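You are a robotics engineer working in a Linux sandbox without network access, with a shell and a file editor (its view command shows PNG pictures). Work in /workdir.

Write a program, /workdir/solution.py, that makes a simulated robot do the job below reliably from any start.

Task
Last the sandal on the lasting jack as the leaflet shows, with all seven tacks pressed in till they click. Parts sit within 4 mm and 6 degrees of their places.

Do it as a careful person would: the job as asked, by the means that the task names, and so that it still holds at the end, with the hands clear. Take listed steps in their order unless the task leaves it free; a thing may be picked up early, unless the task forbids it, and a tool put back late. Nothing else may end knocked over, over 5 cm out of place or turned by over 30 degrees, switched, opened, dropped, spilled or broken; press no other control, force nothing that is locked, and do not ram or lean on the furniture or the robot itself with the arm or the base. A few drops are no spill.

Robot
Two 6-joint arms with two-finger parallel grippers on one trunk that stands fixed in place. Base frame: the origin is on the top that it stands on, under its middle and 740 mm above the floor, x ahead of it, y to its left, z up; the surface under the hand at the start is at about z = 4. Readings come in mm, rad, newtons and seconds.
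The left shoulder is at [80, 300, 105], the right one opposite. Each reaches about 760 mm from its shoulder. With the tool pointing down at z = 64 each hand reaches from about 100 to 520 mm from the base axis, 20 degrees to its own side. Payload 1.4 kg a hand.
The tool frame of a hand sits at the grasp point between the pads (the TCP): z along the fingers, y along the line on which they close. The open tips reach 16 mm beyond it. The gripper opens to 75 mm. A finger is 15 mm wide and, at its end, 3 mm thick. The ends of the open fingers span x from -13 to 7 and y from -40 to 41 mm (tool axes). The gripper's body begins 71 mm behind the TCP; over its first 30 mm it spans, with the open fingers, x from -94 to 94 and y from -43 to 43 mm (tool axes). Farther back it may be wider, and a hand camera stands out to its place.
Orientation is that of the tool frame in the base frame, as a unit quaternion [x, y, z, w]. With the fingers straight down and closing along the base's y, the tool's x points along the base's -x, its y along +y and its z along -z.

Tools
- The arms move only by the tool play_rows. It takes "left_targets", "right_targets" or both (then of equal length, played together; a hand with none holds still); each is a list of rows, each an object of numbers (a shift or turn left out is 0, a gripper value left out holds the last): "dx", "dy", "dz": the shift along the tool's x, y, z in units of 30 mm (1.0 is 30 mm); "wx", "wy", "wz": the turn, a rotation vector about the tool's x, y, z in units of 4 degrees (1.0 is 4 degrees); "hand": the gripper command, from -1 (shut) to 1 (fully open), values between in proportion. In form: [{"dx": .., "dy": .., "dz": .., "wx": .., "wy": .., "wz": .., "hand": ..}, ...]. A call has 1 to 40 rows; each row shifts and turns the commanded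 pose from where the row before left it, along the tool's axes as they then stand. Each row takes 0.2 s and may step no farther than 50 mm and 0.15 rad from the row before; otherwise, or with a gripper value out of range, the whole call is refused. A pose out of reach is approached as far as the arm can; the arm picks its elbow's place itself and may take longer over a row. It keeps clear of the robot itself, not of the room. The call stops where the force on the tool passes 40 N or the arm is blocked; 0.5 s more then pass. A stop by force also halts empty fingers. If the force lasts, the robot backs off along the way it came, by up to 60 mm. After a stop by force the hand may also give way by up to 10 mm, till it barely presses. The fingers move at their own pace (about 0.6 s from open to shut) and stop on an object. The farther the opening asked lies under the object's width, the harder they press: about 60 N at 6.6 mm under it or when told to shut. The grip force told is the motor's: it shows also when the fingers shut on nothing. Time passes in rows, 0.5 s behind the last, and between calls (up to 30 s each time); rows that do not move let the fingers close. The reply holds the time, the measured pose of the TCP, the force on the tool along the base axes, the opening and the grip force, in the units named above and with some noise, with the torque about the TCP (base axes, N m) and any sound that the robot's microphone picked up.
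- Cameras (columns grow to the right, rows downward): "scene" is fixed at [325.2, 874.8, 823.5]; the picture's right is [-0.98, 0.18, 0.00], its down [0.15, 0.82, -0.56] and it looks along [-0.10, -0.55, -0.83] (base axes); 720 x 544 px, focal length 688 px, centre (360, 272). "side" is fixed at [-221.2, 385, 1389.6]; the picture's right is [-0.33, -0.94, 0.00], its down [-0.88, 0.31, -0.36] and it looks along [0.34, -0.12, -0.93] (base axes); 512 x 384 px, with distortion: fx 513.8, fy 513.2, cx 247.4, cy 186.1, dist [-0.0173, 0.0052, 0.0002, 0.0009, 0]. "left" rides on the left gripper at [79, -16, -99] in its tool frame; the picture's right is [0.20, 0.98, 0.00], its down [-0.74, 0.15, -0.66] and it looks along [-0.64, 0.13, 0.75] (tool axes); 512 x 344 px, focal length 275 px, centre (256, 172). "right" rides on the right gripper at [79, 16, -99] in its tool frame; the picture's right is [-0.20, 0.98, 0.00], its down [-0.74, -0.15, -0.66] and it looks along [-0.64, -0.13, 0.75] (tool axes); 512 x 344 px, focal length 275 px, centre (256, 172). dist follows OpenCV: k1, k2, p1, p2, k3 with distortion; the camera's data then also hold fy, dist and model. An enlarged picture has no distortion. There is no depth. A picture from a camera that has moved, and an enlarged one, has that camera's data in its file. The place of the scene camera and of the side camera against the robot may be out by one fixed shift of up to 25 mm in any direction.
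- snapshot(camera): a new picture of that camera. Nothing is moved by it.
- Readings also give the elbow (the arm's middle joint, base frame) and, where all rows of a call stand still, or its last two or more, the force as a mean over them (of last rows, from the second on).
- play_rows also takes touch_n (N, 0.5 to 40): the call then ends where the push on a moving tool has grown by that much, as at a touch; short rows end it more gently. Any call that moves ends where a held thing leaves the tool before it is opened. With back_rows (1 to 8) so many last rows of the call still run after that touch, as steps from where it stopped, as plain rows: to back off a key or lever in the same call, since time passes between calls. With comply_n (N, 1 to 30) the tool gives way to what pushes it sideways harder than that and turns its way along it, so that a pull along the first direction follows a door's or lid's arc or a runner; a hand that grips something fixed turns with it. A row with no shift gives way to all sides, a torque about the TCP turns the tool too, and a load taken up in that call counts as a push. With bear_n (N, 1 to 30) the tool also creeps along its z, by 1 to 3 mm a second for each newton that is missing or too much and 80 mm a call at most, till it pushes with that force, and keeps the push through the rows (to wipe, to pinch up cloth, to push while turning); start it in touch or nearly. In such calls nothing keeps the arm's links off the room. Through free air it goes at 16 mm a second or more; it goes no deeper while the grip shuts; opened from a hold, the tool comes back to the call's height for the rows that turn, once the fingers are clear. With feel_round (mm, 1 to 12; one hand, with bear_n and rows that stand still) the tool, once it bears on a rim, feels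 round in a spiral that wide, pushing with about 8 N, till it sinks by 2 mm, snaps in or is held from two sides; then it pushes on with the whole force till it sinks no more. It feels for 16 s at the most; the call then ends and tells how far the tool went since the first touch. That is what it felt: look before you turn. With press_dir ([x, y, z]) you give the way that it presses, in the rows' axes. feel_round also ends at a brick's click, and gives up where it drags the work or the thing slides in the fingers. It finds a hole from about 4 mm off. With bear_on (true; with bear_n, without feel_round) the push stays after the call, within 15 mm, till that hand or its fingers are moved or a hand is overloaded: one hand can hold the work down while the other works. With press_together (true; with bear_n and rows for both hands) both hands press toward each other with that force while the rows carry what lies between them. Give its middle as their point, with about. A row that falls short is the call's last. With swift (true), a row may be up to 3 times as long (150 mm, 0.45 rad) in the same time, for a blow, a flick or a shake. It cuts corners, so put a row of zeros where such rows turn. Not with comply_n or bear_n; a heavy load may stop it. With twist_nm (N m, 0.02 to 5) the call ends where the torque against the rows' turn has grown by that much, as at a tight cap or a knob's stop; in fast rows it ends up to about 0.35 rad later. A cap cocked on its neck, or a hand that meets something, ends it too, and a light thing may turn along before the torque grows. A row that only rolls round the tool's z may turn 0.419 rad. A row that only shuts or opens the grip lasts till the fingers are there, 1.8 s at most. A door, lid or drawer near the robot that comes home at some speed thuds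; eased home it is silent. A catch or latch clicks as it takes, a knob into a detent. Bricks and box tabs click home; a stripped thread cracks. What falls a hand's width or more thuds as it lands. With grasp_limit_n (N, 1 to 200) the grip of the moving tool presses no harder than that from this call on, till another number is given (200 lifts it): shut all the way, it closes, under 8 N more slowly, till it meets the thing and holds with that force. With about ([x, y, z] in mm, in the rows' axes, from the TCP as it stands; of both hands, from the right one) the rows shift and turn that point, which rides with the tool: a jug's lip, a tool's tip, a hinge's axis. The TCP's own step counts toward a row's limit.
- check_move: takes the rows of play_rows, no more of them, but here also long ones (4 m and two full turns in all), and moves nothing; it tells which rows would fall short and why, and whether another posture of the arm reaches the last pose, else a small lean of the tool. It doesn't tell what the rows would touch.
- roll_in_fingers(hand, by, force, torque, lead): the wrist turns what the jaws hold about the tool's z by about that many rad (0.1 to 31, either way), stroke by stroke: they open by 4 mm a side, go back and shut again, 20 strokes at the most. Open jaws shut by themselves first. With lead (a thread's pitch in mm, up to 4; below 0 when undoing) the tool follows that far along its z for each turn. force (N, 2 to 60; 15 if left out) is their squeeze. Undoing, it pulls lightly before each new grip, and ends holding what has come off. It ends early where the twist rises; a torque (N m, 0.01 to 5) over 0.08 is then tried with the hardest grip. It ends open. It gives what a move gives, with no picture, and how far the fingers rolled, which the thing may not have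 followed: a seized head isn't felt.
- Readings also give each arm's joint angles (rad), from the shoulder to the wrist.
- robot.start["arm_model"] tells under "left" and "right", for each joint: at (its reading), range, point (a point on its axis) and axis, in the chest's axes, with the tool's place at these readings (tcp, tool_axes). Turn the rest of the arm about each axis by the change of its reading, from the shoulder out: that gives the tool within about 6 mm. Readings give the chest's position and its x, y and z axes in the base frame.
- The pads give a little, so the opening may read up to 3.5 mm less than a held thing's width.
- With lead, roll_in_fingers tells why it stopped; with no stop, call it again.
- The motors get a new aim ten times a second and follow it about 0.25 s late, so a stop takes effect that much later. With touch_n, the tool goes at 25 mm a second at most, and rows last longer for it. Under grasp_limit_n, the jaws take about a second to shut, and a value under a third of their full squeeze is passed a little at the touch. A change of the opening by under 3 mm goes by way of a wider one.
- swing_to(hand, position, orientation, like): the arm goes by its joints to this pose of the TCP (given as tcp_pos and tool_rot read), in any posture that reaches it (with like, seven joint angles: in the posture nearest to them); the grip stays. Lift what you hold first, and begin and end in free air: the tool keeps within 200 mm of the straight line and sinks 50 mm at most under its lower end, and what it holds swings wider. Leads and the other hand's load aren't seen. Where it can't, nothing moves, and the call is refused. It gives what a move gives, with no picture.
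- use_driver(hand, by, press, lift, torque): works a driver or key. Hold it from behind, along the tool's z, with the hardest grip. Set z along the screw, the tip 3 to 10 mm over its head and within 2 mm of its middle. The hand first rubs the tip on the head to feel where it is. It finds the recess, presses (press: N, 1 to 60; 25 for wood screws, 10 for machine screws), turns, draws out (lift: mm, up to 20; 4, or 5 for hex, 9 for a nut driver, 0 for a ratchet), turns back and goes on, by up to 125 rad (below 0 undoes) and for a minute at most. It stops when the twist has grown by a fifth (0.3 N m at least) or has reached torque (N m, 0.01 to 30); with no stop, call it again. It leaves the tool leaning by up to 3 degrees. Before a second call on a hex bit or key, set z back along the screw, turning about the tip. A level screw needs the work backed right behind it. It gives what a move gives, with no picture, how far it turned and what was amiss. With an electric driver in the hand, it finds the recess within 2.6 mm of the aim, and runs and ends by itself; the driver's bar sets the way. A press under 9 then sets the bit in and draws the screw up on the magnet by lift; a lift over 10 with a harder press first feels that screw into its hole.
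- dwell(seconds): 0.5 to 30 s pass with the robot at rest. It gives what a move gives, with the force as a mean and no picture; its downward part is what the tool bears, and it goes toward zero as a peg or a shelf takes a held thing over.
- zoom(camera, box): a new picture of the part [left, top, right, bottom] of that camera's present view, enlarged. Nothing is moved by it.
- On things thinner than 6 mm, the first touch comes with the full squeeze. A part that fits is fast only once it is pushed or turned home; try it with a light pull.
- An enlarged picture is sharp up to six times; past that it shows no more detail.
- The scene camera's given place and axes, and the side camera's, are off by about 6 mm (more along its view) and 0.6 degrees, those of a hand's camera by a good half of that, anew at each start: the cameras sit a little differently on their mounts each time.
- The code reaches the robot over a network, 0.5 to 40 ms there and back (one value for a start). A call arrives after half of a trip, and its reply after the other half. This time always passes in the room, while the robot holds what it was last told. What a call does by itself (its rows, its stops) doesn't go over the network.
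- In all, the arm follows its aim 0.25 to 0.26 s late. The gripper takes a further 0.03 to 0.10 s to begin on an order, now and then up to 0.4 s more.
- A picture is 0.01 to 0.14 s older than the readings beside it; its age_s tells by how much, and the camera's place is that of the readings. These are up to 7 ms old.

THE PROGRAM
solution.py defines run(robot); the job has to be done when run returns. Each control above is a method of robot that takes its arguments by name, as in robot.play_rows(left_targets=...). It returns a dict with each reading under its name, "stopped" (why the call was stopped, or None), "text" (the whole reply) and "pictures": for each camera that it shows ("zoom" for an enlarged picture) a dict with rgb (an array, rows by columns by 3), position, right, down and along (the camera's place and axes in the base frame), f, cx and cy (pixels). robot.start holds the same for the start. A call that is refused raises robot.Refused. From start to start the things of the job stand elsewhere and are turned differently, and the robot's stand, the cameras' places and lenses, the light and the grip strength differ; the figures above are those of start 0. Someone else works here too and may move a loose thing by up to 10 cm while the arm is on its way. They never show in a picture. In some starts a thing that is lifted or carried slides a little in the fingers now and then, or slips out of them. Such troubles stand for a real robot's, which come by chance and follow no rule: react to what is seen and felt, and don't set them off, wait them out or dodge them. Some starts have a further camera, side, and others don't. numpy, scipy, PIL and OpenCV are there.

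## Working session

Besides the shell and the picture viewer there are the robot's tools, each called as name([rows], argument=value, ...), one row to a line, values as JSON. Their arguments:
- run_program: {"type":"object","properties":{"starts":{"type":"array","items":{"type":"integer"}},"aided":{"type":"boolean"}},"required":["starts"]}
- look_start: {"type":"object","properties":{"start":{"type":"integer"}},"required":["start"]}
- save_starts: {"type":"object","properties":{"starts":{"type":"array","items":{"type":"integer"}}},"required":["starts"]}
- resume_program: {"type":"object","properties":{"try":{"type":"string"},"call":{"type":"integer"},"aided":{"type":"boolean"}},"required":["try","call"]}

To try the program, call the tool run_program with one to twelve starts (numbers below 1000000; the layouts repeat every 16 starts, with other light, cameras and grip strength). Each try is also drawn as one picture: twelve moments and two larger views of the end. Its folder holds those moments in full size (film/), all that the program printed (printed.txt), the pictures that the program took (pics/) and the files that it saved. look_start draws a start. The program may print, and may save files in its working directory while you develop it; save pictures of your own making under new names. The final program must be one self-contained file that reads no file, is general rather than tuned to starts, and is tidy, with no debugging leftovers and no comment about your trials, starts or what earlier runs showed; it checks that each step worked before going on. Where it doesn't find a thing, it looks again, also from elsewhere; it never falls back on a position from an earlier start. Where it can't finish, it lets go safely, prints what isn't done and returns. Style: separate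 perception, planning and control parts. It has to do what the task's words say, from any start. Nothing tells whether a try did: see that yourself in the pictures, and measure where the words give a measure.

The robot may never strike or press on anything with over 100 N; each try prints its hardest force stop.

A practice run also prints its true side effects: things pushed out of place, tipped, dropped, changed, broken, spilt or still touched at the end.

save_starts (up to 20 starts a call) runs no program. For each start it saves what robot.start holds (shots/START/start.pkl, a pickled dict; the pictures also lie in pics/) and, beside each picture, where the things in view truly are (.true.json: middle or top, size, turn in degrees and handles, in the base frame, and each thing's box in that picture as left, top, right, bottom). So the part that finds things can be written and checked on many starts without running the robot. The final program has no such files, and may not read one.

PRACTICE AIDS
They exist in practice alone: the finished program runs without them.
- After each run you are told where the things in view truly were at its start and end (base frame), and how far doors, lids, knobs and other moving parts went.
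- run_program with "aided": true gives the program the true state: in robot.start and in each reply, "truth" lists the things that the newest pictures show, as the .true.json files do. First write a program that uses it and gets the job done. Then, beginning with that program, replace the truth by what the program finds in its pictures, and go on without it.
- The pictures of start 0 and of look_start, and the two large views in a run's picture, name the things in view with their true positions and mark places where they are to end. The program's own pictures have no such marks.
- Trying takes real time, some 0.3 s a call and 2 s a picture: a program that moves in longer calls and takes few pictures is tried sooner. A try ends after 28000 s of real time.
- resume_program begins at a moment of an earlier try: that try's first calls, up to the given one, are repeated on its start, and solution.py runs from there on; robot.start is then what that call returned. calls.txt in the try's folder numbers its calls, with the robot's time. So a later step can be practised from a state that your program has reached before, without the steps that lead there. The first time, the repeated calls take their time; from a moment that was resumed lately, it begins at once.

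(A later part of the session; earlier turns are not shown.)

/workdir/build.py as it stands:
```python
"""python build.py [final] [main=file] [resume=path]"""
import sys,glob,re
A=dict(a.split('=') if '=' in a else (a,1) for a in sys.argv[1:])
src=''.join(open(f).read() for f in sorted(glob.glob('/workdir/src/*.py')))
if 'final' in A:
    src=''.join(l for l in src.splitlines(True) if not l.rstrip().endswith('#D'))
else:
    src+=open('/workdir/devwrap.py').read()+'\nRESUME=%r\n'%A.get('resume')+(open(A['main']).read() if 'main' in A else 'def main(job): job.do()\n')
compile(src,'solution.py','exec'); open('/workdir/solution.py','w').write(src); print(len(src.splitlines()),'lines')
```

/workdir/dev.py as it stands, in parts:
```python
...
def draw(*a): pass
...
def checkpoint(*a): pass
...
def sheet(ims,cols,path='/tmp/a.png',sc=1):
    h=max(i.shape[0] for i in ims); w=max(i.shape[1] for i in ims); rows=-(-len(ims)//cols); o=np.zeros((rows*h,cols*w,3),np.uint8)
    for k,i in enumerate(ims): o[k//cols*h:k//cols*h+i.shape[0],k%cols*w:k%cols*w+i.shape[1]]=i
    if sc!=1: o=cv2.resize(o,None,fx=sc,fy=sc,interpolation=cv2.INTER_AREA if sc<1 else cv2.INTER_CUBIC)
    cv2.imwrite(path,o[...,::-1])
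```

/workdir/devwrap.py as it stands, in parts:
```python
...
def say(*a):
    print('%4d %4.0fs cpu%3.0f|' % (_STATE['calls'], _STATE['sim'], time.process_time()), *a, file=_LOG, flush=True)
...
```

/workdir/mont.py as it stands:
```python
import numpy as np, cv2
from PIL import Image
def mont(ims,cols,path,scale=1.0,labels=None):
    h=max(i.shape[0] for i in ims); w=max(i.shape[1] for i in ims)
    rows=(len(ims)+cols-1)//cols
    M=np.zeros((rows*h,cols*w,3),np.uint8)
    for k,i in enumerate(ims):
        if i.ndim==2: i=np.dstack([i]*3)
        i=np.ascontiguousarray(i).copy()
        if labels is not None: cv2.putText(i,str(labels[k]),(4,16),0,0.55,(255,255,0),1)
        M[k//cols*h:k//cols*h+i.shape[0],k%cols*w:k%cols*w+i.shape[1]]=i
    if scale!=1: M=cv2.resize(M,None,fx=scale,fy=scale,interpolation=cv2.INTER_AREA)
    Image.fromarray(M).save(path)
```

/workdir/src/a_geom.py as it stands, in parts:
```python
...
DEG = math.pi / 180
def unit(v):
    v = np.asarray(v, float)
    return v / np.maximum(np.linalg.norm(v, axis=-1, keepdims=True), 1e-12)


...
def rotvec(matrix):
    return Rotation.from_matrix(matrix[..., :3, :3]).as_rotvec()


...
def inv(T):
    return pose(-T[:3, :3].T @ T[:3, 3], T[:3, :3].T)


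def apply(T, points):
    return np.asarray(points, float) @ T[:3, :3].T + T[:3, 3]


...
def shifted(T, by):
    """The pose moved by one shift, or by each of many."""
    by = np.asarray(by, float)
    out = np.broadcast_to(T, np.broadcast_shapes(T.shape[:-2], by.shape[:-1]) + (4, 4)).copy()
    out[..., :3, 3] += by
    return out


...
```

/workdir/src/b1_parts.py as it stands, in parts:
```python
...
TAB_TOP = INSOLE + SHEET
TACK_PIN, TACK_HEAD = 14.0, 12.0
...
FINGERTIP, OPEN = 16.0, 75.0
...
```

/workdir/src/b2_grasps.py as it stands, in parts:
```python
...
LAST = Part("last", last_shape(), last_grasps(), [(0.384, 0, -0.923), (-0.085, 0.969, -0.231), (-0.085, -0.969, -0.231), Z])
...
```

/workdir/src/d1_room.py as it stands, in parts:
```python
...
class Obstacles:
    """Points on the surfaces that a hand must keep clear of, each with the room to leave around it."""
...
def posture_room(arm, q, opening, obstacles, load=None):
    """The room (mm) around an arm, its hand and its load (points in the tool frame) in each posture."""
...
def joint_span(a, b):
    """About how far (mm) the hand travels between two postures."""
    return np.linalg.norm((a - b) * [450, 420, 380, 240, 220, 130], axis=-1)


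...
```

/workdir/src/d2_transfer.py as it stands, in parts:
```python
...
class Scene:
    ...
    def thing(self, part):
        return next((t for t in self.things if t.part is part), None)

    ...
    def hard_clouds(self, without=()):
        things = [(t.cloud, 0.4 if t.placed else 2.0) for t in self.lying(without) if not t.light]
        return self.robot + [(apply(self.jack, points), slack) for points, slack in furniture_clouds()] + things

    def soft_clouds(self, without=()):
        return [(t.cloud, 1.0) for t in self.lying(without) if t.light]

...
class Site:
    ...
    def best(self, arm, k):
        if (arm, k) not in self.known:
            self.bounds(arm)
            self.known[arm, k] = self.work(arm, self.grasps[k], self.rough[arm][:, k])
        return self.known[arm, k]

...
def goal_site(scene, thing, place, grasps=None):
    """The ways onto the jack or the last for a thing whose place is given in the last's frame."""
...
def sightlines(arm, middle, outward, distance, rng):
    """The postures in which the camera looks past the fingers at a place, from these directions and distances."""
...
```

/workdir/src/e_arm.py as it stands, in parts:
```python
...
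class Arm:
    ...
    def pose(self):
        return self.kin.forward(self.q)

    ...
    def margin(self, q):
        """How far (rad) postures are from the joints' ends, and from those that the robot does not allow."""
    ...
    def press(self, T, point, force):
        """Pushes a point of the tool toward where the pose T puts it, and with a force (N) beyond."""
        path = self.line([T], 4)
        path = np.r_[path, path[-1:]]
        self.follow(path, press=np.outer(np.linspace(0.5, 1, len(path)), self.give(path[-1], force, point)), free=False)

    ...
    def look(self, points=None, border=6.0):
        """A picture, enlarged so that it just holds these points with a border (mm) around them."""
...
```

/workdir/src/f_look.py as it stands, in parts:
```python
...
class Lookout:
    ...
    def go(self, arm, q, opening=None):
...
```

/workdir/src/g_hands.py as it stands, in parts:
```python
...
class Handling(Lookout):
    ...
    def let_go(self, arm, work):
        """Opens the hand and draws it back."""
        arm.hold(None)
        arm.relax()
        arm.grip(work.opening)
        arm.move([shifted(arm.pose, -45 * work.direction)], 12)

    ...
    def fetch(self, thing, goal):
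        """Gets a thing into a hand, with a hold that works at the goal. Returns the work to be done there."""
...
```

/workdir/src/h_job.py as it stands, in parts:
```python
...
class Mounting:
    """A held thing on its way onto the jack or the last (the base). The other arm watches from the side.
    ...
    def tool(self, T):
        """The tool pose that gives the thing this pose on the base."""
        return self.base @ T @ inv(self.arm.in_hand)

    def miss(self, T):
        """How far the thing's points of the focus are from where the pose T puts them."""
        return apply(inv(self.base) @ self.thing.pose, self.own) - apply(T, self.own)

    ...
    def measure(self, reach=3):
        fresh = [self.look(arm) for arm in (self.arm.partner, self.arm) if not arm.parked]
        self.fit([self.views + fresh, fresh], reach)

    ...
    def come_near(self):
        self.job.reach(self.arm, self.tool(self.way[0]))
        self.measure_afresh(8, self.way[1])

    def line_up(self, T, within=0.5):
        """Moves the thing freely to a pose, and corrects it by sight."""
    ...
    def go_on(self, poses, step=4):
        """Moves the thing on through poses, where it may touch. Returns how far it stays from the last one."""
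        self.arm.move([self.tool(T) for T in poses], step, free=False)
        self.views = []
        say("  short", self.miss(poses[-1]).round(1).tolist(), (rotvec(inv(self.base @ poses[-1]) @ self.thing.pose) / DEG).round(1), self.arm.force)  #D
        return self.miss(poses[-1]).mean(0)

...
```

```bash
cd /workdir; ./lg "" 70
```

```text
/workdir/runs/034_start2
 230 370s| short [[-0.7, 0.5, 6.3]] [-0.3 1.2 -0.1] [-2.7 4.8 2.4]
 232 370s| measured 2 0.72 0.56 | 0.91 0.88 base [1.3 -0.2 0.1] [-0 0.2 -0.1] held [-0.3 -0.1 0.2] [-0.2 0.7 0.1] [-0.4, -1.3, 3.5]
 232 370s| threaded [[0.1, 0.6, 6.5]]
 234 372s| watch 16 0.44 [[0.4, -0.8, 0.5]] own 0.97
 236 372s| measured 2 0.69 0.55 | 0.88 1.30 base [-0.3 -0.2 0.2] [-0.1 -0.1 0.1] held [-0.3 0.2 0.2] [-1.6 0.3 0.4] [-1, -1.2, 3.8]
 236 372s| lined up [[0.6, 0.4, 0.6]]
 237 375s| short [[1.6, 0.2, 8.5]] [-0.4 1.6 -0.2] [-0.7 -0.8 1.5]
 238 379s| short [[1, -0, 8.8]] [-0.2 1.5 -0.4] [-2.5 0.7 0.3]
 239 383s| short [[-0.5, 0.9, 6.8]] [-0.6 1.5 0] [-1.7 3 1.6]
 240 388s| short [[-0.7, 0.7, 6.7]] [-0.4 1.4 -0.1] [-2.1 4.8 1.9]
 242 388s| measured 2 0.60 0.54 | 0.90 0.89 base [2.9 0.3 0.5] [-0 0.3 0.3] held [-1 -0.2 1.1] [-0.2 0.1 -0.9] [-2.1, -3.9, 4.8]
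 242 388s| threaded [[-0.5, 0.5, 7.2]]
 250 395s| watch 15 0.44 [[0.4, -0.8, 0.5]] own 0.97
 252 395s| measured 2 0.58 0.58 | 0.88 1.17 base [-1.3 1.7 0.3] [-0.2 -0.4 0.4] held [0.2 0.2 -0.2] [-1.9 0 0.5] [-0.7, -3, 5]
 252 395s| measured 2 0.58 0.57 | 0.88 1.15 base [-1.3 1.7 0.2] [-0.2 -0.4 0.5] held [0.2 0.2 -0.2] [-2 0.1 0.5] [-0.7, -2.9, 4.9]
 252 395s| lined up [[1, -1.6, 0.4]]
 259 401s| measured 4 0.60 1.12 | 0.83 2.17 base [1 -0.2 0.4] [-0.2 0.1 -0.1] held [-0.7 -0 0.8] [-4.8 0.5 -0.3] [-1.4, -4.1, 5.5]
 259 401s| measured 2 0.57 0.56 | 0.89 1.09 base [1.5 -0.1 0.7] [-0.2 0.3 -0.2] held [-1 -0.1 1.3] [-2.3 0.3 -0.8] [-0.8, -4.5, 5.5]
 259 401s| lined up [[0, 0.6, 0]]
 260 404s| short [[1.8, -0.3, 4.8]] [-0.4 1.2 0.3] [1.2 -1.3 0.9]
 261 406s| short [[0.8, 0.4, 5.1]] [-0.4 1.1 -0] [-0.7 2.8 1.1]
 262 410s| short [[-1.1, -0.2, 5]] [-0.4 0.8 0.1] [-2.6 4.7 1.7]
 263 415s| short [[-1.9, 0, 4.8]] [-0.3 0.8 0.2] [-3.4 7.8 1.3]
 265 415s| measured 2 0.62 0.56 | 0.91 0.68 base [1.1 -1.4 -0.9] [-0.1 -0.1 0.6] held [1.9 -0.4 -2] [0 -0.6 0.6] [-0.1, -3.7, 3.1]
 265 415s| threaded [[-1.5, 0.7, 3.7]]
 274 424s| watch 15 0.46 [[0.4, -0.8, 0.5]] own 0.98
 276 424s| measured 2 0.62 0.58 | 0.86 1.20 base [-0.3 1 0.3] [-0.1 -0.4 -0.1] held [-0.8 0.8 0.5] [-2.2 0.6 1.2] [1.5, -3.9, 3.2]
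 276 424s| lined up [[2, -1.1, 0.2]]
 282 428s| measured 4 0.62 1.19 | 0.86 2.38 base [0 -0 0.7] [0 -0.1 -0.1] held [-0.2 0.2 0.3] [-2.1 0.1 0.6] [1.5, -4.1, 4]
 282 428s| lined up [[-0.1, 0.5, 0.4]]
 283 430s| short [[0.4, -0.4, 4]] [-0.4 1 -0.2] [-0.3 0.7 0.1]
 284 433s| short [[0.7, 0.1, 4.2]] [-0.2 0.5 -0.2] [-1 2.5 1.3]
 285 437s| short [[0.2, -0.4, 4.4]] [-0.3 0.6 -0] [-0.9 1.8 0]
 286 442s| short [[-1.4, -0.4, 6.1]] [-0.5 1 -0.2] [-1.9 5.5 0.2]
 288 442s| measured 2 0.65 0.55 | 0.84 0.78 base [2.2 -0.6 0.1] [0.1 0 0.8] held [0.3 -0.1 -0.8] [-0.1 0.9 -0.3] [0.2, -4.9, 3.9]
 288 442s| threaded [[-2.3, 1.3, 5.6]]
 293 446s| watch 15 0.47 [[0.4, -0.8, 0.5]] own 0.97
 295 446s| measured 2 0.61 0.62 | 0.82 1.35 base [-3.5 0.9 -1] [0.4 -0.2 -0.6] held [0.6 0 -1] [-2.5 0.1 0.9] [1.8, -2.4, 3.5]
 295 446s| lined up [[2.8, -1.1, 1.2]]
 303 452s| measured 4 0.51 1.24 | 0.84 2.35 base [1.1 0.2 1.1] [-0.3 0.2 -0.1] held [-1 -0.2 1.5] [-3.7 -0.1 -0.8] [2, -3.9, 4.6]
 303 452s| measured 2 0.63 0.61 | 0.86 1.02 base [1.2 0.1 1.3] [-0.5 0.4 -0.4] held [-1.3 -0.6 1.9] [-1.9 -0.3 -2.2] [2.5, -3.7, 4.7]
 303 452s| lined up [[0.7, -0.4, -1.8]]
 308 455s| measured 4 0.53 1.22 | 0.81 2.43 base [-1.3 -1.1 -1.5] [0.7 -0.6 0.4] held [1.4 0.4 -2.1] [-0.6 0.1 1.9] [0.9, -2.6, 3.3]
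 308 455s| measured 2 0.64 0.59 | 0.82 1.09 base [-2.1 -1.2 -2] [0.5 -0.5 0.2] held [1.9 0 -2.7] [-1 0.2 1.1] [1.5, -1.5, 2.7]
 308 455s| lined up [[-0.7, 0.8, 0.6]]
 311 459s| short [[1.3, -0.4, 5.9]] [-0.6 1.4 -0.3] [-0.3 -0.9 1.8]
 312 462s| short [[-0.7, 0.1, 4.5]] [-0.3 1 -0.2] [-1 1.6 1.4]
 313 466s| short [[-0.4, -0.9, 4.9]] [-0.5 1 -0.4] [-2 4.5 1.6]
 314 470s| short [[-1.4, -1, 4.8]] [-0.6 1 -0.5] [-1.6 4 0.7]
 316 470s| measured 2 0.61 0.58 | 0.81 0.76 base [1.5 -1 0.4] [0.3 0.2 0.6] held [-1.5 0 1.3] [-0.2 1.2 -1.4] [1.9, -2.5, 4]
 316 470s| threaded [[-0.9, 0, 6]]
 323 476s| watch 16 0.52 [[0.4, -0.8, 0.5], [0.1, -0.2, 1]] own 0.99
 327 479s| measured 3 0.60 0.80 | 0.75 1.65 base [-2.8 0.6 -1.7] [0.3 -0.5 -0.4] held [1.8 -0.4 -1.9] [-1.4 -0.8 0.8] [0.7, -1.7, 0.8]
 327 479s| measured 3 0.58 0.82 | 0.76 1.62 base [-1.9 1 -0.5] [0.2 -0.1 -0.9] held [0.8 -0.5 -0.6] [-0.1 -1 0] [0.3, -3.4, 3.5]
 327 479s| lined up [[1.5, -0.2, -1.1]]
 333 484s| measured 5 0.59 1.18 | 0.76 2.61 base [0.5 -0 0.4] [-0.3 -0.1 -0.2] held [-0.4 0.1 0.5] [0.3 -0.1 -0.1] [0.7, -2.5, 1.1]
 333 484s| measured 2 0.58 0.39 | 0.74 1.00 base [-0.1 0 0.5] [-0.8 -0.4 -0.2] held [-0 0.3 0] [-0.6 -0.3 0.6] [1.4, -1.5, 0.4]
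 333 484s| lined up [[0.2, 0.3, 1.5]]
 334 486s| short [[1.6, 0.6, 4.7]] [-0.5 0.9 0] [0.7 0.8 1.5]
 335 489s| short [[0.5, 0.1, 2.7]] [-0.2 0.8 0] [-1.6 1.6 0]
 336 492s| short [[-0.6, -0.2, 2.8]] [-0.3 0.8 -0] [-1.8 2.7 1.8]
 337 496s| short [[-0.6, -0.2, 2.9]] [-0.3 0.6 0.2] [-3.8 5.8 1.2]
 339 496s| measured 2 0.54 0.42 | 0.76 0.68 base [-0.1 -1.7 -0.1] [0.3 0.4 -1.3] held [0.4 0.4 -1.6] [-0.1 1.2 -0.2] [0.2, -2.8, -0.2]
 339 496s| measured 2 0.55 0.42 | 0.74 0.65 base [0.2 -2.4 -0.5] [0.2 0.2 -0.4] held [0.7 -0.1 -1.8] [0.2 1.9 -1] [-0.9, -2.2, -0.3]
 339 496s| threaded [[-0.2, 0.8, 2.5]]
 339 496s| Traceback (most recent call last):
<run_path>.Trouble: the tack does not go on

 339 496s| CHECKPOINT end
 339 496s| real 287.03130078315735
```

```bash
cd /workdir; ./lg 034_start2 200 | head -42; ./ov 034_start2 '02[0-4]*_m' '*inhand'
```

```text
/workdir/runs/034_start2
 200 0s| tack costs [np.float64(0.4), None, None, np.float64(0.2), np.float64(0.6), None, None]
 200 0s| PICK tack left width 11.9 open 35.9 cost 0.19 [-0 0.01 -1]
 203 331s| refit tack 0.91 1 [-2 0.9 -1.3] [-1.3 -1.8 1.2] [-0.8 0.5 -0.3]
 205 332s| refit tack 0.89 2 [0.4 0.1 0.6] [0.5 0.4 0.1] [-0.1 -0.1 -0.6]
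 207 335s| shut tack 10.5 55.9 for 11.9 [-0.3 0.1 0.7] [-0.3 -0.1 0.1]
 209 337s| in hand tack 0.86 0.78 [0.5 -0.1 0.2] [0.1 -0.6 -0.5]
 209 337s| CHECKPOINT tack held
 210 344s| watch 16 0.52 [[0.4, -0.7, 0.5]] own 0.98
 213 348s| measured 2 0.66 0.76 | 0.91 1.36 base [-0.9 -0.7 1] [-0.7 0.3 -0.1] held [0.3 -0.2 -0.5] [-0.1 0.2 -0.4] [-0.5, 0.6, 2.7]
 220 353s| measured 4 0.61 1.32 | 0.89 2.46 base [0.7 0.2 0.5] [-0.2 -0.2 0.2] held [-0.1 0 0.1] [-0.5 -0.1 0] [0.1, 0.1, 2.9]
 220 353s| lined up [[-0.9, -0, -1.8]]
 226 356s| measured 4 0.61 1.32 | 0.89 2.38 base [0.1 0.2 -0.1] [-0 0 -0] held [-0 -0 -0.1] [-1.9 0.2 -0] [0.3, -0, 2.8]
 226 356s| lined up [[-0, -0.2, -1.3]]
 227 358s| short [[0.5, 0.2, 6.6]] [-0.4 1.5 -0.1] [-1.5 3.2 2.2]
 228 361s| short [[0.1, 1.3, 6.7]] [-0.6 1.3 0.1] [-2.1 3.1 0.4]
 229 365s| short [[-0.4, 2.1, 6.6]] [-0.6 1.4 0.2] [-2.5 5.4 1.6]
 230 370s| short [[-0.7, 0.5, 6.3]] [-0.3 1.2 -0.1] [-2.7 4.8 2.4]
 232 370s| measured 2 0.72 0.56 | 0.91 0.88 base [1.3 -0.2 0.1] [-0 0.2 -0.1] held [-0.3 -0.1 0.2] [-0.2 0.7 0.1] [-0.4, -1.3, 3.5]
 232 370s| threaded [[0.1, 0.6, 6.5]]
 234 372s| watch 16 0.44 [[0.4, -0.8, 0.5]] own 0.97
 236 372s| measured 2 0.69 0.55 | 0.88 1.30 base [-0.3 -0.2 0.2] [-0.1 -0.1 0.1] held [-0.3 0.2 0.2] [-1.6 0.3 0.4] [-1, -1.2, 3.8]
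 236 372s| lined up [[0.6, 0.4, 0.6]]
 237 375s| short [[1.6, 0.2, 8.5]] [-0.4 1.6 -0.2] [-0.7 -0.8 1.5]
 238 379s| short [[1, -0, 8.8]] [-0.2 1.5 -0.4] [-2.5 0.7 0.3]
 239 383s| short [[-0.5, 0.9, 6.8]] [-0.6 1.5 0] [-1.7 3 1.6]
 240 388s| short [[-0.7, 0.7, 6.7]] [-0.4 1.4 -0.1] [-2.1 4.8 1.9]
 242 388s| measured 2 0.60 0.54 | 0.90 0.89 base [2.9 0.3 0.5] [-0 0.3 0.3] held [-1 -0.2 1.1] [-0.2 0.1 -0.9] [-2.1, -3.9, 4.8]
 242 388s| threaded [[-0.5, 0.5, 7.2]]
 250 395s| watch 15 0.44 [[0.4, -0.8, 0.5]] own 0.97
 252 395s| measured 2 0.58 0.58 | 0.88 1.17 base [-1.3 1.7 0.3] [-0.2 -0.4 0.4] held [0.2 0.2 -0.2] [-1.9 0 0.5] [-0.7, -3, 5]
 252 395s| measured 2 0.58 0.57 | 0.88 1.15 base [-1.3 1.7 0.2] [-0.2 -0.4 0.5] held [0.2 0.2 -0.2] [-2 0.1 0.5] [-0.7, -2.9, 4.9]
 252 395s| lined up [[1, -1.6, 0.4]]
 259 401s| measured 4 0.60 1.12 | 0.83 2.17 base [1 -0.2 0.4] [-0.2 0.1 -0.1] held [-0.7 -0 0.8] [-4.8 0.5 -0.3] [-1.4, -4.1, 5.5]
 259 401s| measured 2 0.57 0.56 | 0.89 1.09 base [1.5 -0.1 0.7] [-0.2 0.3 -0.2] held [-1 -0.1 1.3] [-2.3 0.3 -0.8] [-0.8, -4.5, 5.5]
 259 401s| lined up [[0, 0.6, 0]]
 260 404s| short [[1.8, -0.3, 4.8]] [-0.4 1.2 0.3] [1.2 -1.3 0.9]
 261 406s| short [[0.8, 0.4, 5.1]] [-0.4 1.1 -0] [-0.7 2.8 1.1]
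 262 410s| short [[-1.1, -0.2, 5]] [-0.4 0.8 0.1] [-2.6 4.7 1.7]
 263 415s| short [[-1.9, 0, 4.8]] [-0.3 0.8 0.2] [-3.4 7.8 1.3]
 265 415s| measured 2 0.62 0.56 | 0.91 0.68 base [1.1 -1.4 -0.9] [-0.1 -0.1 0.6] held [1.9 -0.4 -2] [0 -0.6 0.6] [-0.1, -3.7, 3.1]
 265 415s| threaded [[-1.5, 0.7, 3.7]]
['0225_m', '0226_m', '0231_m', '0232_m', '0235_m', '0236_m', '0241_m', '0242_m', '0209_inhand']
```

View /tmp/a.png

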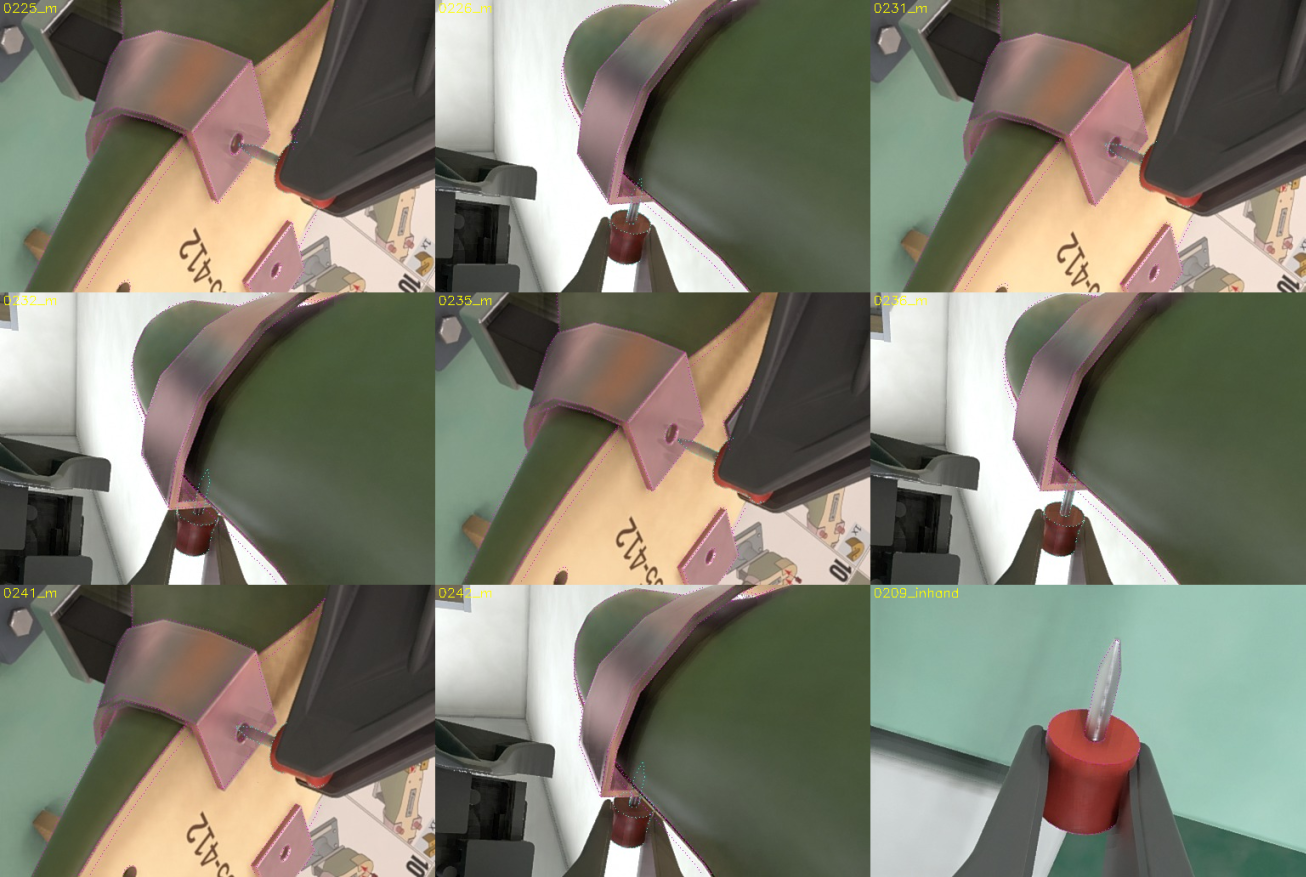

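```bash
cd /workdir; cat ov; python - <<'E'
from dev import *
ims=[]
for n in ('0225','0231','0241','0264','0287','0315','0332','0338'):
    im=cv2.imread(f'runs/034_start2/o/{n}_m.jpg')[...,::-1]; h,w=im.shape[:2]
    c=cv2.resize(im[h//2-75:h//2+75,w//2-60:w//2+140],None,fx=2,fy=2,interpolation=cv2.INTER_CUBIC); cv2.putText(c,n,(2,14),0,0.5,(255,255,0)); ims.append(c)
sheet(ims,3)
E
```

```text
#!/usr/bin/env python
import sys,glob,cv2,numpy as np
d=sorted(glob.glob('/workdir/runs/%s*'%(sys.argv[1] if sys.argv[1]!='-' else '[0-9]')))[-1]
if '_start' not in sys.argv[1] or True:
    ex=[x for x in glob.glob('/workdir/runs/'+sys.argv[1])]; d=ex[0] if ex else d
fs=[f for p in sys.argv[2:] for f in sorted(glob.glob(d+'/o/'+(p.zfill(4) if p.isdigit() else p)+'*'))][-9:]
print([f.split('/')[-1][:-4] for f in fs])
ims=[cv2.putText(cv2.imread(f),f.split('/')[-1][:-4],(3,14),0,0.5,(0,255,255),1) for f in fs]
cols=min(len(ims),3 if len(ims)!=4 else 2); h,w=ims[0].shape[:2]; o=np.zeros((-(-len(ims)//cols)*h,cols*w,3),np.uint8)
for k,i in enumerate(ims): o[k//cols*h:k//cols*h+h,k%cols*w:k%cols*w+w]=i
if cols==3 and len(ims)>3: o=cv2.resize(o,None,fx=.85,fy=.85,interpolation=cv2.INTER_AREA)
cv2.imwrite('/tmp/a.png',o)
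```

View /tmp/a.png

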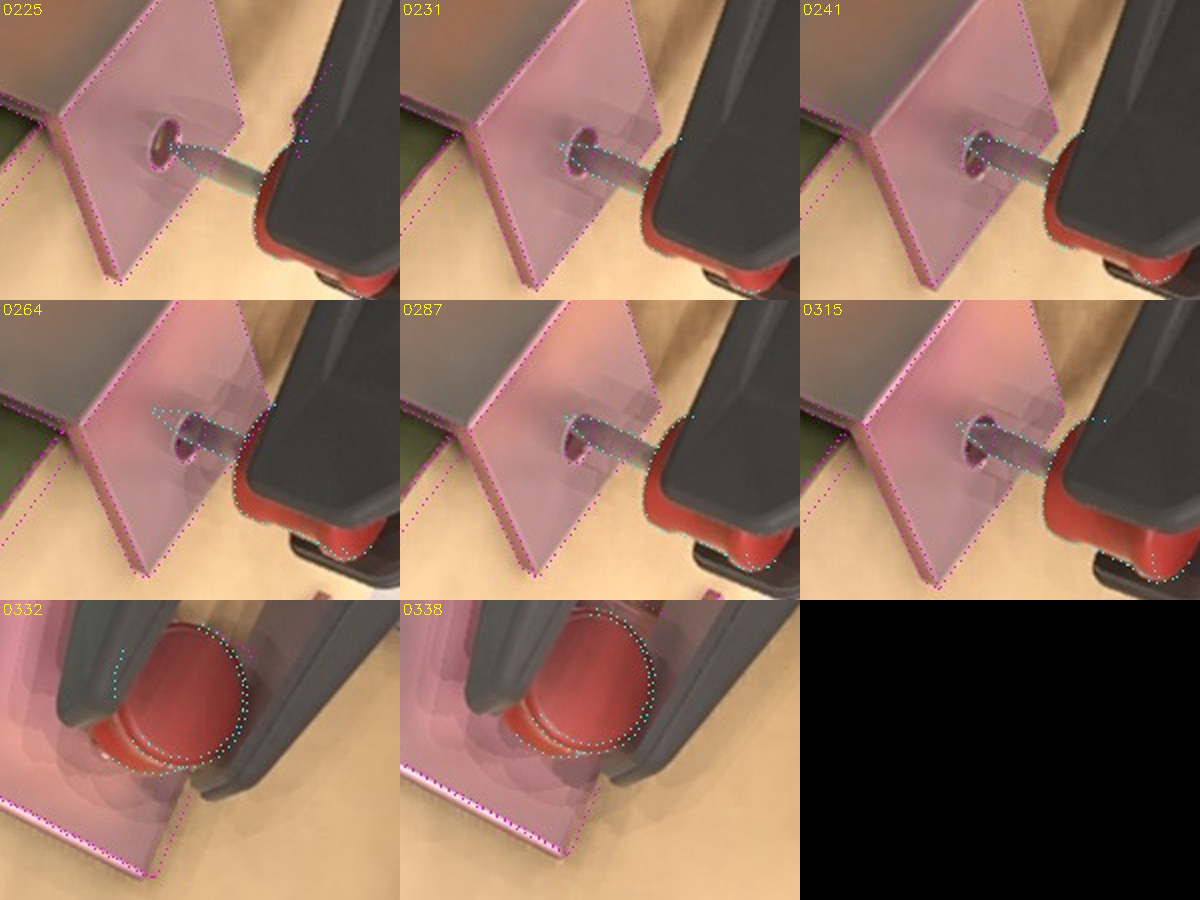

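```bash
cd /workdir; cat > exp/m5.py <<'E'
def main(job):
    last=job.scene.thing(LAST).pose; rng=np.random.default_rng(0)
    around=Obstacles(job.scene.hard_clouds()+job.scene.soft_clouds())
    for hole in ((140,-27),(140,27),(185,-24),(210,0),(34,16)):
        p=apply(last,[*hole,TAB_TOP]); best=None
        for arm in job.arms:
            out=unit(rng.normal(size=(800,3))*[.03,.03,0]+last[:3,2]); d=rng.uniform(150,240,800)
            q=sightlines(arm,p,out,d,rng)
            for k in np.flatnonzero(arm.margin(q)>0.1):
                c=d[k]/100+joint_span(q[k],arm.q)/500+arm.parked+10*np.linalg.norm(out[k]-last[:3,2])
                if (best is None or c<best[0]) and posture_room(arm,q[k][None],OPEN,around)[0]>12: best=c,arm,q[k],d[k]
        say(hole,best and (best[1].name,best[3]))
        if best:
            job.go(best[1],best[2],OPEN); v=best[1].look(p[None],5); draw('h',v,[])
E
python build.py main=exp/m5.py resume=/workdir/runs/027_start2/ck/0200.pkl
```

```text
2873 lines
```

resume_program(try="027_start2", call=200)

```text
start 2: the program ran to its end; ended at 338 s after 11 calls; force stops 0; side effects: none; picture: runs/035_start2/film.png
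truly, at the start (base frame, mm): flat-soled last middle [423.0, 127.0, 56.0], turned -90.0 degrees; punched insole middle [413.0, -143.0, 15.0], turned -90.0 degrees; short shank middle [499.0, -163.0, 1.0], turned -156.0 degrees; pink vamp strap middle [367.0, 88.0, 17.0], turned 22.0 degrees; glitter toe band middle [125.0, -108.0, 16.0], turned 66.0 degrees; gold heel piece middle [145.0, 32.0, 14.0], turned -105.0 degrees; lasting tack middle [346.0, -87.0, 6.0], turned 18.0 degrees; lasting tack middle [210.0, -99.0, 6.0], turned 26.0 degrees; lasting tack middle [181.0, 302.0, 6.0], turned -167.0 degrees; lasting tack middle [510.0, 169.0, 6.0], turned -107.0 degrees; lasting tack middle [518.0, -29.0, 6.0], turned 117.0 degrees; lasting tack middle [189.0, 106.0, 6.0], turned 90.0 degrees; lasting tack middle [332.0, 315.0, 6.0], turned -172.0 degrees; jewel stud middle [438.0, -394.0, 22.0], turned 0.0 degrees; bent shank middle [258.0, -372.0, 35.0], turned 0.0 degrees; tall silver strap middle [470.0, -462.0, 34.0], turned 0.0 degrees
truly, at the end (base frame, mm): flat-soled last middle [278.0, -28.0, 103.0], turned -90.0 degrees; punched insole middle [278.0, -28.0, 137.0], turned -90.0 degrees; short shank middle [278.0, -1.0, 140.0], turned -90.0 degrees; pink vamp strap middle [278.0, -56.0, 114.0], turned -92.0 degrees; glitter toe band middle [125.0, -108.0, 16.0], turned 66.0 degrees; gold heel piece middle [145.0, 32.0, 14.0], turned -105.0 degrees; lasting tack middle [346.0, -87.0, 6.0], turned 18.0 degrees; lasting tack middle [210.0, -99.0, 6.0], turned 26.0 degrees; lasting tack middle [181.0, 302.0, 6.0], turned -167.0 degrees; lasting tack middle [518.0, -29.0, 6.0], turned 117.0 degrees; lasting tack middle [189.0, 106.0, 6.0], turned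 90.0 degrees; lasting tack middle [332.0, 315.0, 6.0], turned -172.0 degrees; green hose plug middle [538.0, 610.0, 8.0], turned -90.0 degrees; lasting leaflet middle [649.0, 14.0, 133.0], turned -90.0 degrees
```

```bash
cd /workdir; ./lg "" 10; ./ov - '*_h'
```

```text
/workdir/runs/035_start2
 200 0s| (140, -27) ('right', np.float64(151.27932025994093))
 203 331s| (140, 27) ('right', np.float64(167.2870853016904))
 205 333s| (185, -24) ('right', np.float64(164.17417221747147))
 207 334s| (210, 0) ('right', np.float64(180.5403582909654))
 209 336s| (34, 16) ('right', np.float64(170.5818070186858))
 211 338s| CHECKPOINT end
 211 338s| real 10.331565141677856
['0203_h', '0205_h', '0207_h', '0209_h', '0211_h']
```

View /tmp/a.png

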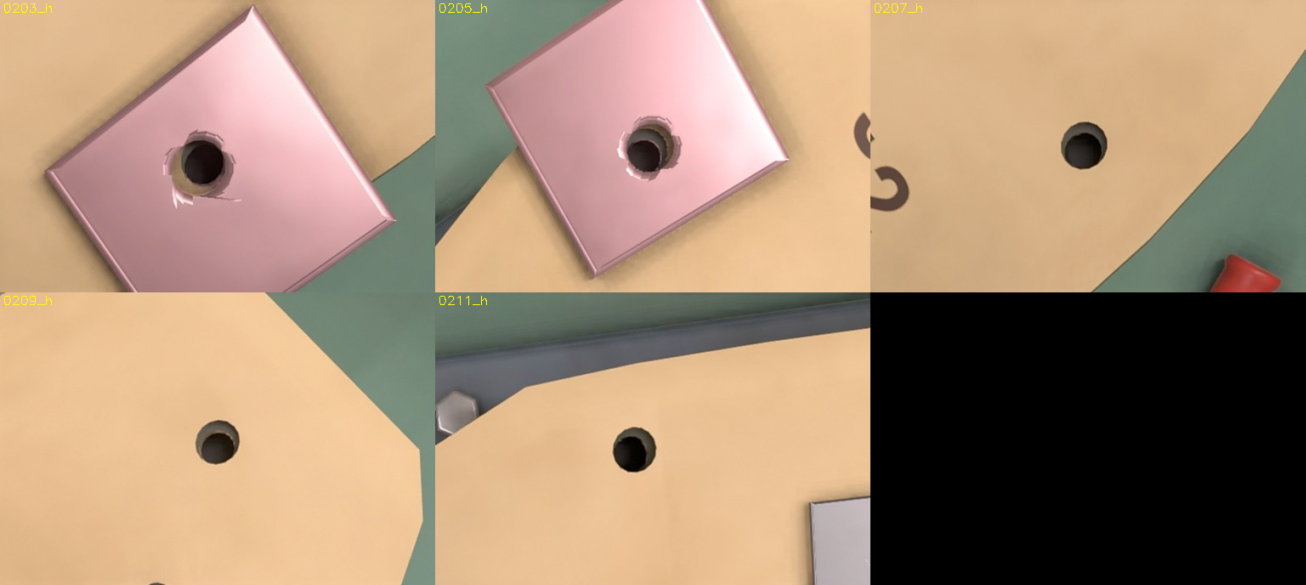

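```bash
cd /workdir; cat > exp/m5.py <<'E'
def main(job):
    arm=job.arms[0]; tack=arm.held; hole=(140,-27)
    place=pose([*hole,TAB_TOP]); goal=goal_site(job.scene,tack,place)
    work=job.fetch(tack,goal)
    m=Mounting(job,work,None,[apply(place,-TACK_PIN*Z)],34)
    m.come_near(); m.line_up(m.way[1]); checkpoint(job,'lined')
    seat=shifted(m.way[-1],-5*Z); m.views=[]
    m.go_on([shifted(seat,8*Z)])
    for force in (2,4,6,9,12,15,19,23,27):
        now=m.miss(seat)[0]
        arm.press(m.tool(shifted(seat,max(now[2]-2,0)*Z)),arm.in_hand[:3,3],-force*Z)
        say("  pressed",force,m.miss(seat).round(1),(rotvec(inv(m.base@seat)@tack.pose)/DEG).round(1),arm.force,arm.sounds)
        draw('p',arm.partner.look(apply(m.base@seat,[[0,0,5]]),20),[])
        if arm.sounds: break
    m.measure(); say(m.miss(seat))
    job.let_go(arm,work)
    draw('p',arm.partner.look(apply(m.base@seat,[[0,0,5]]),20),[])
E
python build.py main=exp/m5.py resume=/workdir/runs/034_start2/ck/0209.pkl
```

```text
2876 lines
```

resume_program(try="034_start2", call=209)

```text
start 2: the program ran to its end; ended at 360 s after 19 calls; force stops 0; side effects: jack tack7 is still touched; picture: runs/036_start2/film.png
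truly, at the start (base frame, mm): flat-soled last middle [423.0, 127.0, 56.0], turned -90.0 degrees; punched insole middle [413.0, -143.0, 15.0], turned -90.0 degrees; short shank middle [499.0, -163.0, 1.0], turned -156.0 degrees; pink vamp strap middle [367.0, 88.0, 17.0], turned 22.0 degrees; glitter toe band middle [125.0, -108.0, 16.0], turned 66.0 degrees; gold heel piece middle [145.0, 32.0, 14.0], turned -105.0 degrees; lasting tack middle [346.0, -87.0, 6.0], turned 18.0 degrees; lasting tack middle [210.0, -99.0, 6.0], turned 26.0 degrees; lasting tack middle [181.0, 302.0, 6.0], turned -167.0 degrees; lasting tack middle [510.0, 169.0, 6.0], turned -107.0 degrees; lasting tack middle [518.0, -29.0, 6.0], turned 117.0 degrees; lasting tack middle [189.0, 106.0, 6.0], turned 90.0 degrees; lasting tack middle [332.0, 315.0, 6.0], turned -172.0 degrees; jewel stud middle [438.0, -394.0, 22.0], turned 0.0 degrees; bent shank middle [258.0, -372.0, 35.0], turned 0.0 degrees; tall silver strap middle [470.0, -462.0, 34.0], turned 0.0 degrees
truly, at the end (base frame, mm): flat-soled last middle [277.0, -28.0, 103.0], turned -90.0 degrees; punched insole middle [278.0, -28.0, 137.0], turned -90.0 degrees; short shank middle [278.0, -1.0, 140.0], turned -90.0 degrees; pink vamp strap middle [277.0, -56.0, 114.0], turned -93.0 degrees; glitter toe band middle [125.0, -108.0, 16.0], turned 66.0 degrees; gold heel piece middle [145.0, 32.0, 14.0], turned -105.0 degrees; lasting tack middle [346.0, -87.0, 6.0], turned 18.0 degrees; lasting tack middle [210.0, -99.0, 6.0], turned 26.0 degrees; lasting tack middle [181.0, 302.0, 6.0], turned -167.0 degrees; lasting tack middle [510.0, 169.0, 6.0], turned -107.0 degrees; lasting tack middle [518.0, -29.0, 6.0], turned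 117.0 degrees; lasting tack middle [189.0, 106.0, 6.0], turned 90.0 degrees; lasting tack middle [250.0, -55.0, 139.0], turned 25.0 degrees; bent shank middle [258.0, -372.0, 35.0], turned 0.0 degrees; lasting leaflet middle [649.0, 14.0, 133.0], turned -90.0 degrees; left footbed middle [311.0, -454.0, 33.0], turned 0.0 degrees
1, len(path)), self.give(path[-1], force, point)), free=False)
    ~~~~~~~~~~~^^^^^^^^^^^^^^^^^^^^^^^^^^^^^^^^^^^^^^^^^^^^^^^^^^^^^^^^^^^^^^^^^^^^^^^^^^^^^^^^^^^^^^^^^^^^^^^^^^^^^
  File "solution.py", line 2145, in follow
    self.play(self.kin.forward(np.array(commands)), opening)
    ~~~~~~~~~^^^^^^^^^^^^^^^^^^^^^^^^^^^^^^^^^^^^^^^^^^^^^^^
  File "solution.py", line 2124, in play
    raise Trouble(f"the {self.name} arm was stopped: {reply['stopped']}")
<run_path>.Trouble: the left arm was stopped: stopped in row 4 (left hand): the arm was blocked; the commanded pose is now the measured one
```

```bash
cd /workdir; ./lg "" 30; ./ov - '*_p'
```

```text
/workdir/runs/036_start2
 210 345s| watch 16 0.52 [[0.4, -0.7, 0.5]] own 0.98
 213 349s| measured 2 0.66 0.76 | 0.93 1.26 base [-0.3 -0.9 1.1] [-0.7 0.3 -0.3] held [0 -0.1 -0.1] [-0.4 0.3 -0.1] [0.1, -0.3, 3.2]
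 217 351s| measured 4 0.67 1.32 | 0.90 2.34 base [0.6 0.2 0.3] [-0.4 -0.2 0.3] held [-0.1 -0.1 0.1] [-1.7 0.3 -0.3] [-0.1, -0.5, 3.4]
 217 351s| lined up [[-0.8, -0.2, -1.7]]
 220 352s| measured 4 0.66 1.33 | 0.92 2.35 base [0.1 0.3 0.2] [0 0 -0] held [-0.1 -0 0.2] [-1.1 -0.2 -0.3] [0.2, -0.7, 3.7]
 220 352s| lined up [[0.1, -0.2, -0.2]]
 220 352s| CHECKPOINT lined
 221 354s| short [[-0.4, 0.5, 3.8]] [-0.3 0.7 -0.2] [-0.1 -2.5 0.4]
 222 356s| pressed 2 [[-0.5 0.5 10.1]] [-0 -0.3 0.1] [0 0.8 0.9] []
 224 357s| pressed 4 [[0.1 -0.6 5.1]] [-0 0 0.1] [1 0 1.7] []
 226 358s| pressed 6 [[0 -0.8 2.8]] [0 0.8 -0.3] [-1.7 -0.1 6.6] []
 228 360s| TEXT ['heard: snap', 'stops so far: 1', 'stopped in row 4 (left hand): the arm was blocked; the commanded pose is now the measured one']
 228 360s| Traceback (most recent call last):
<run_path>.Trouble: the left arm was stopped: stopped in row 4 (left hand): the arm was blocked; the commanded pose is now the measured one

 228 360s| CHECKPOINT end
 228 360s| real 31.428571224212646
['0223_p', '0225_p', '0227_p']
```

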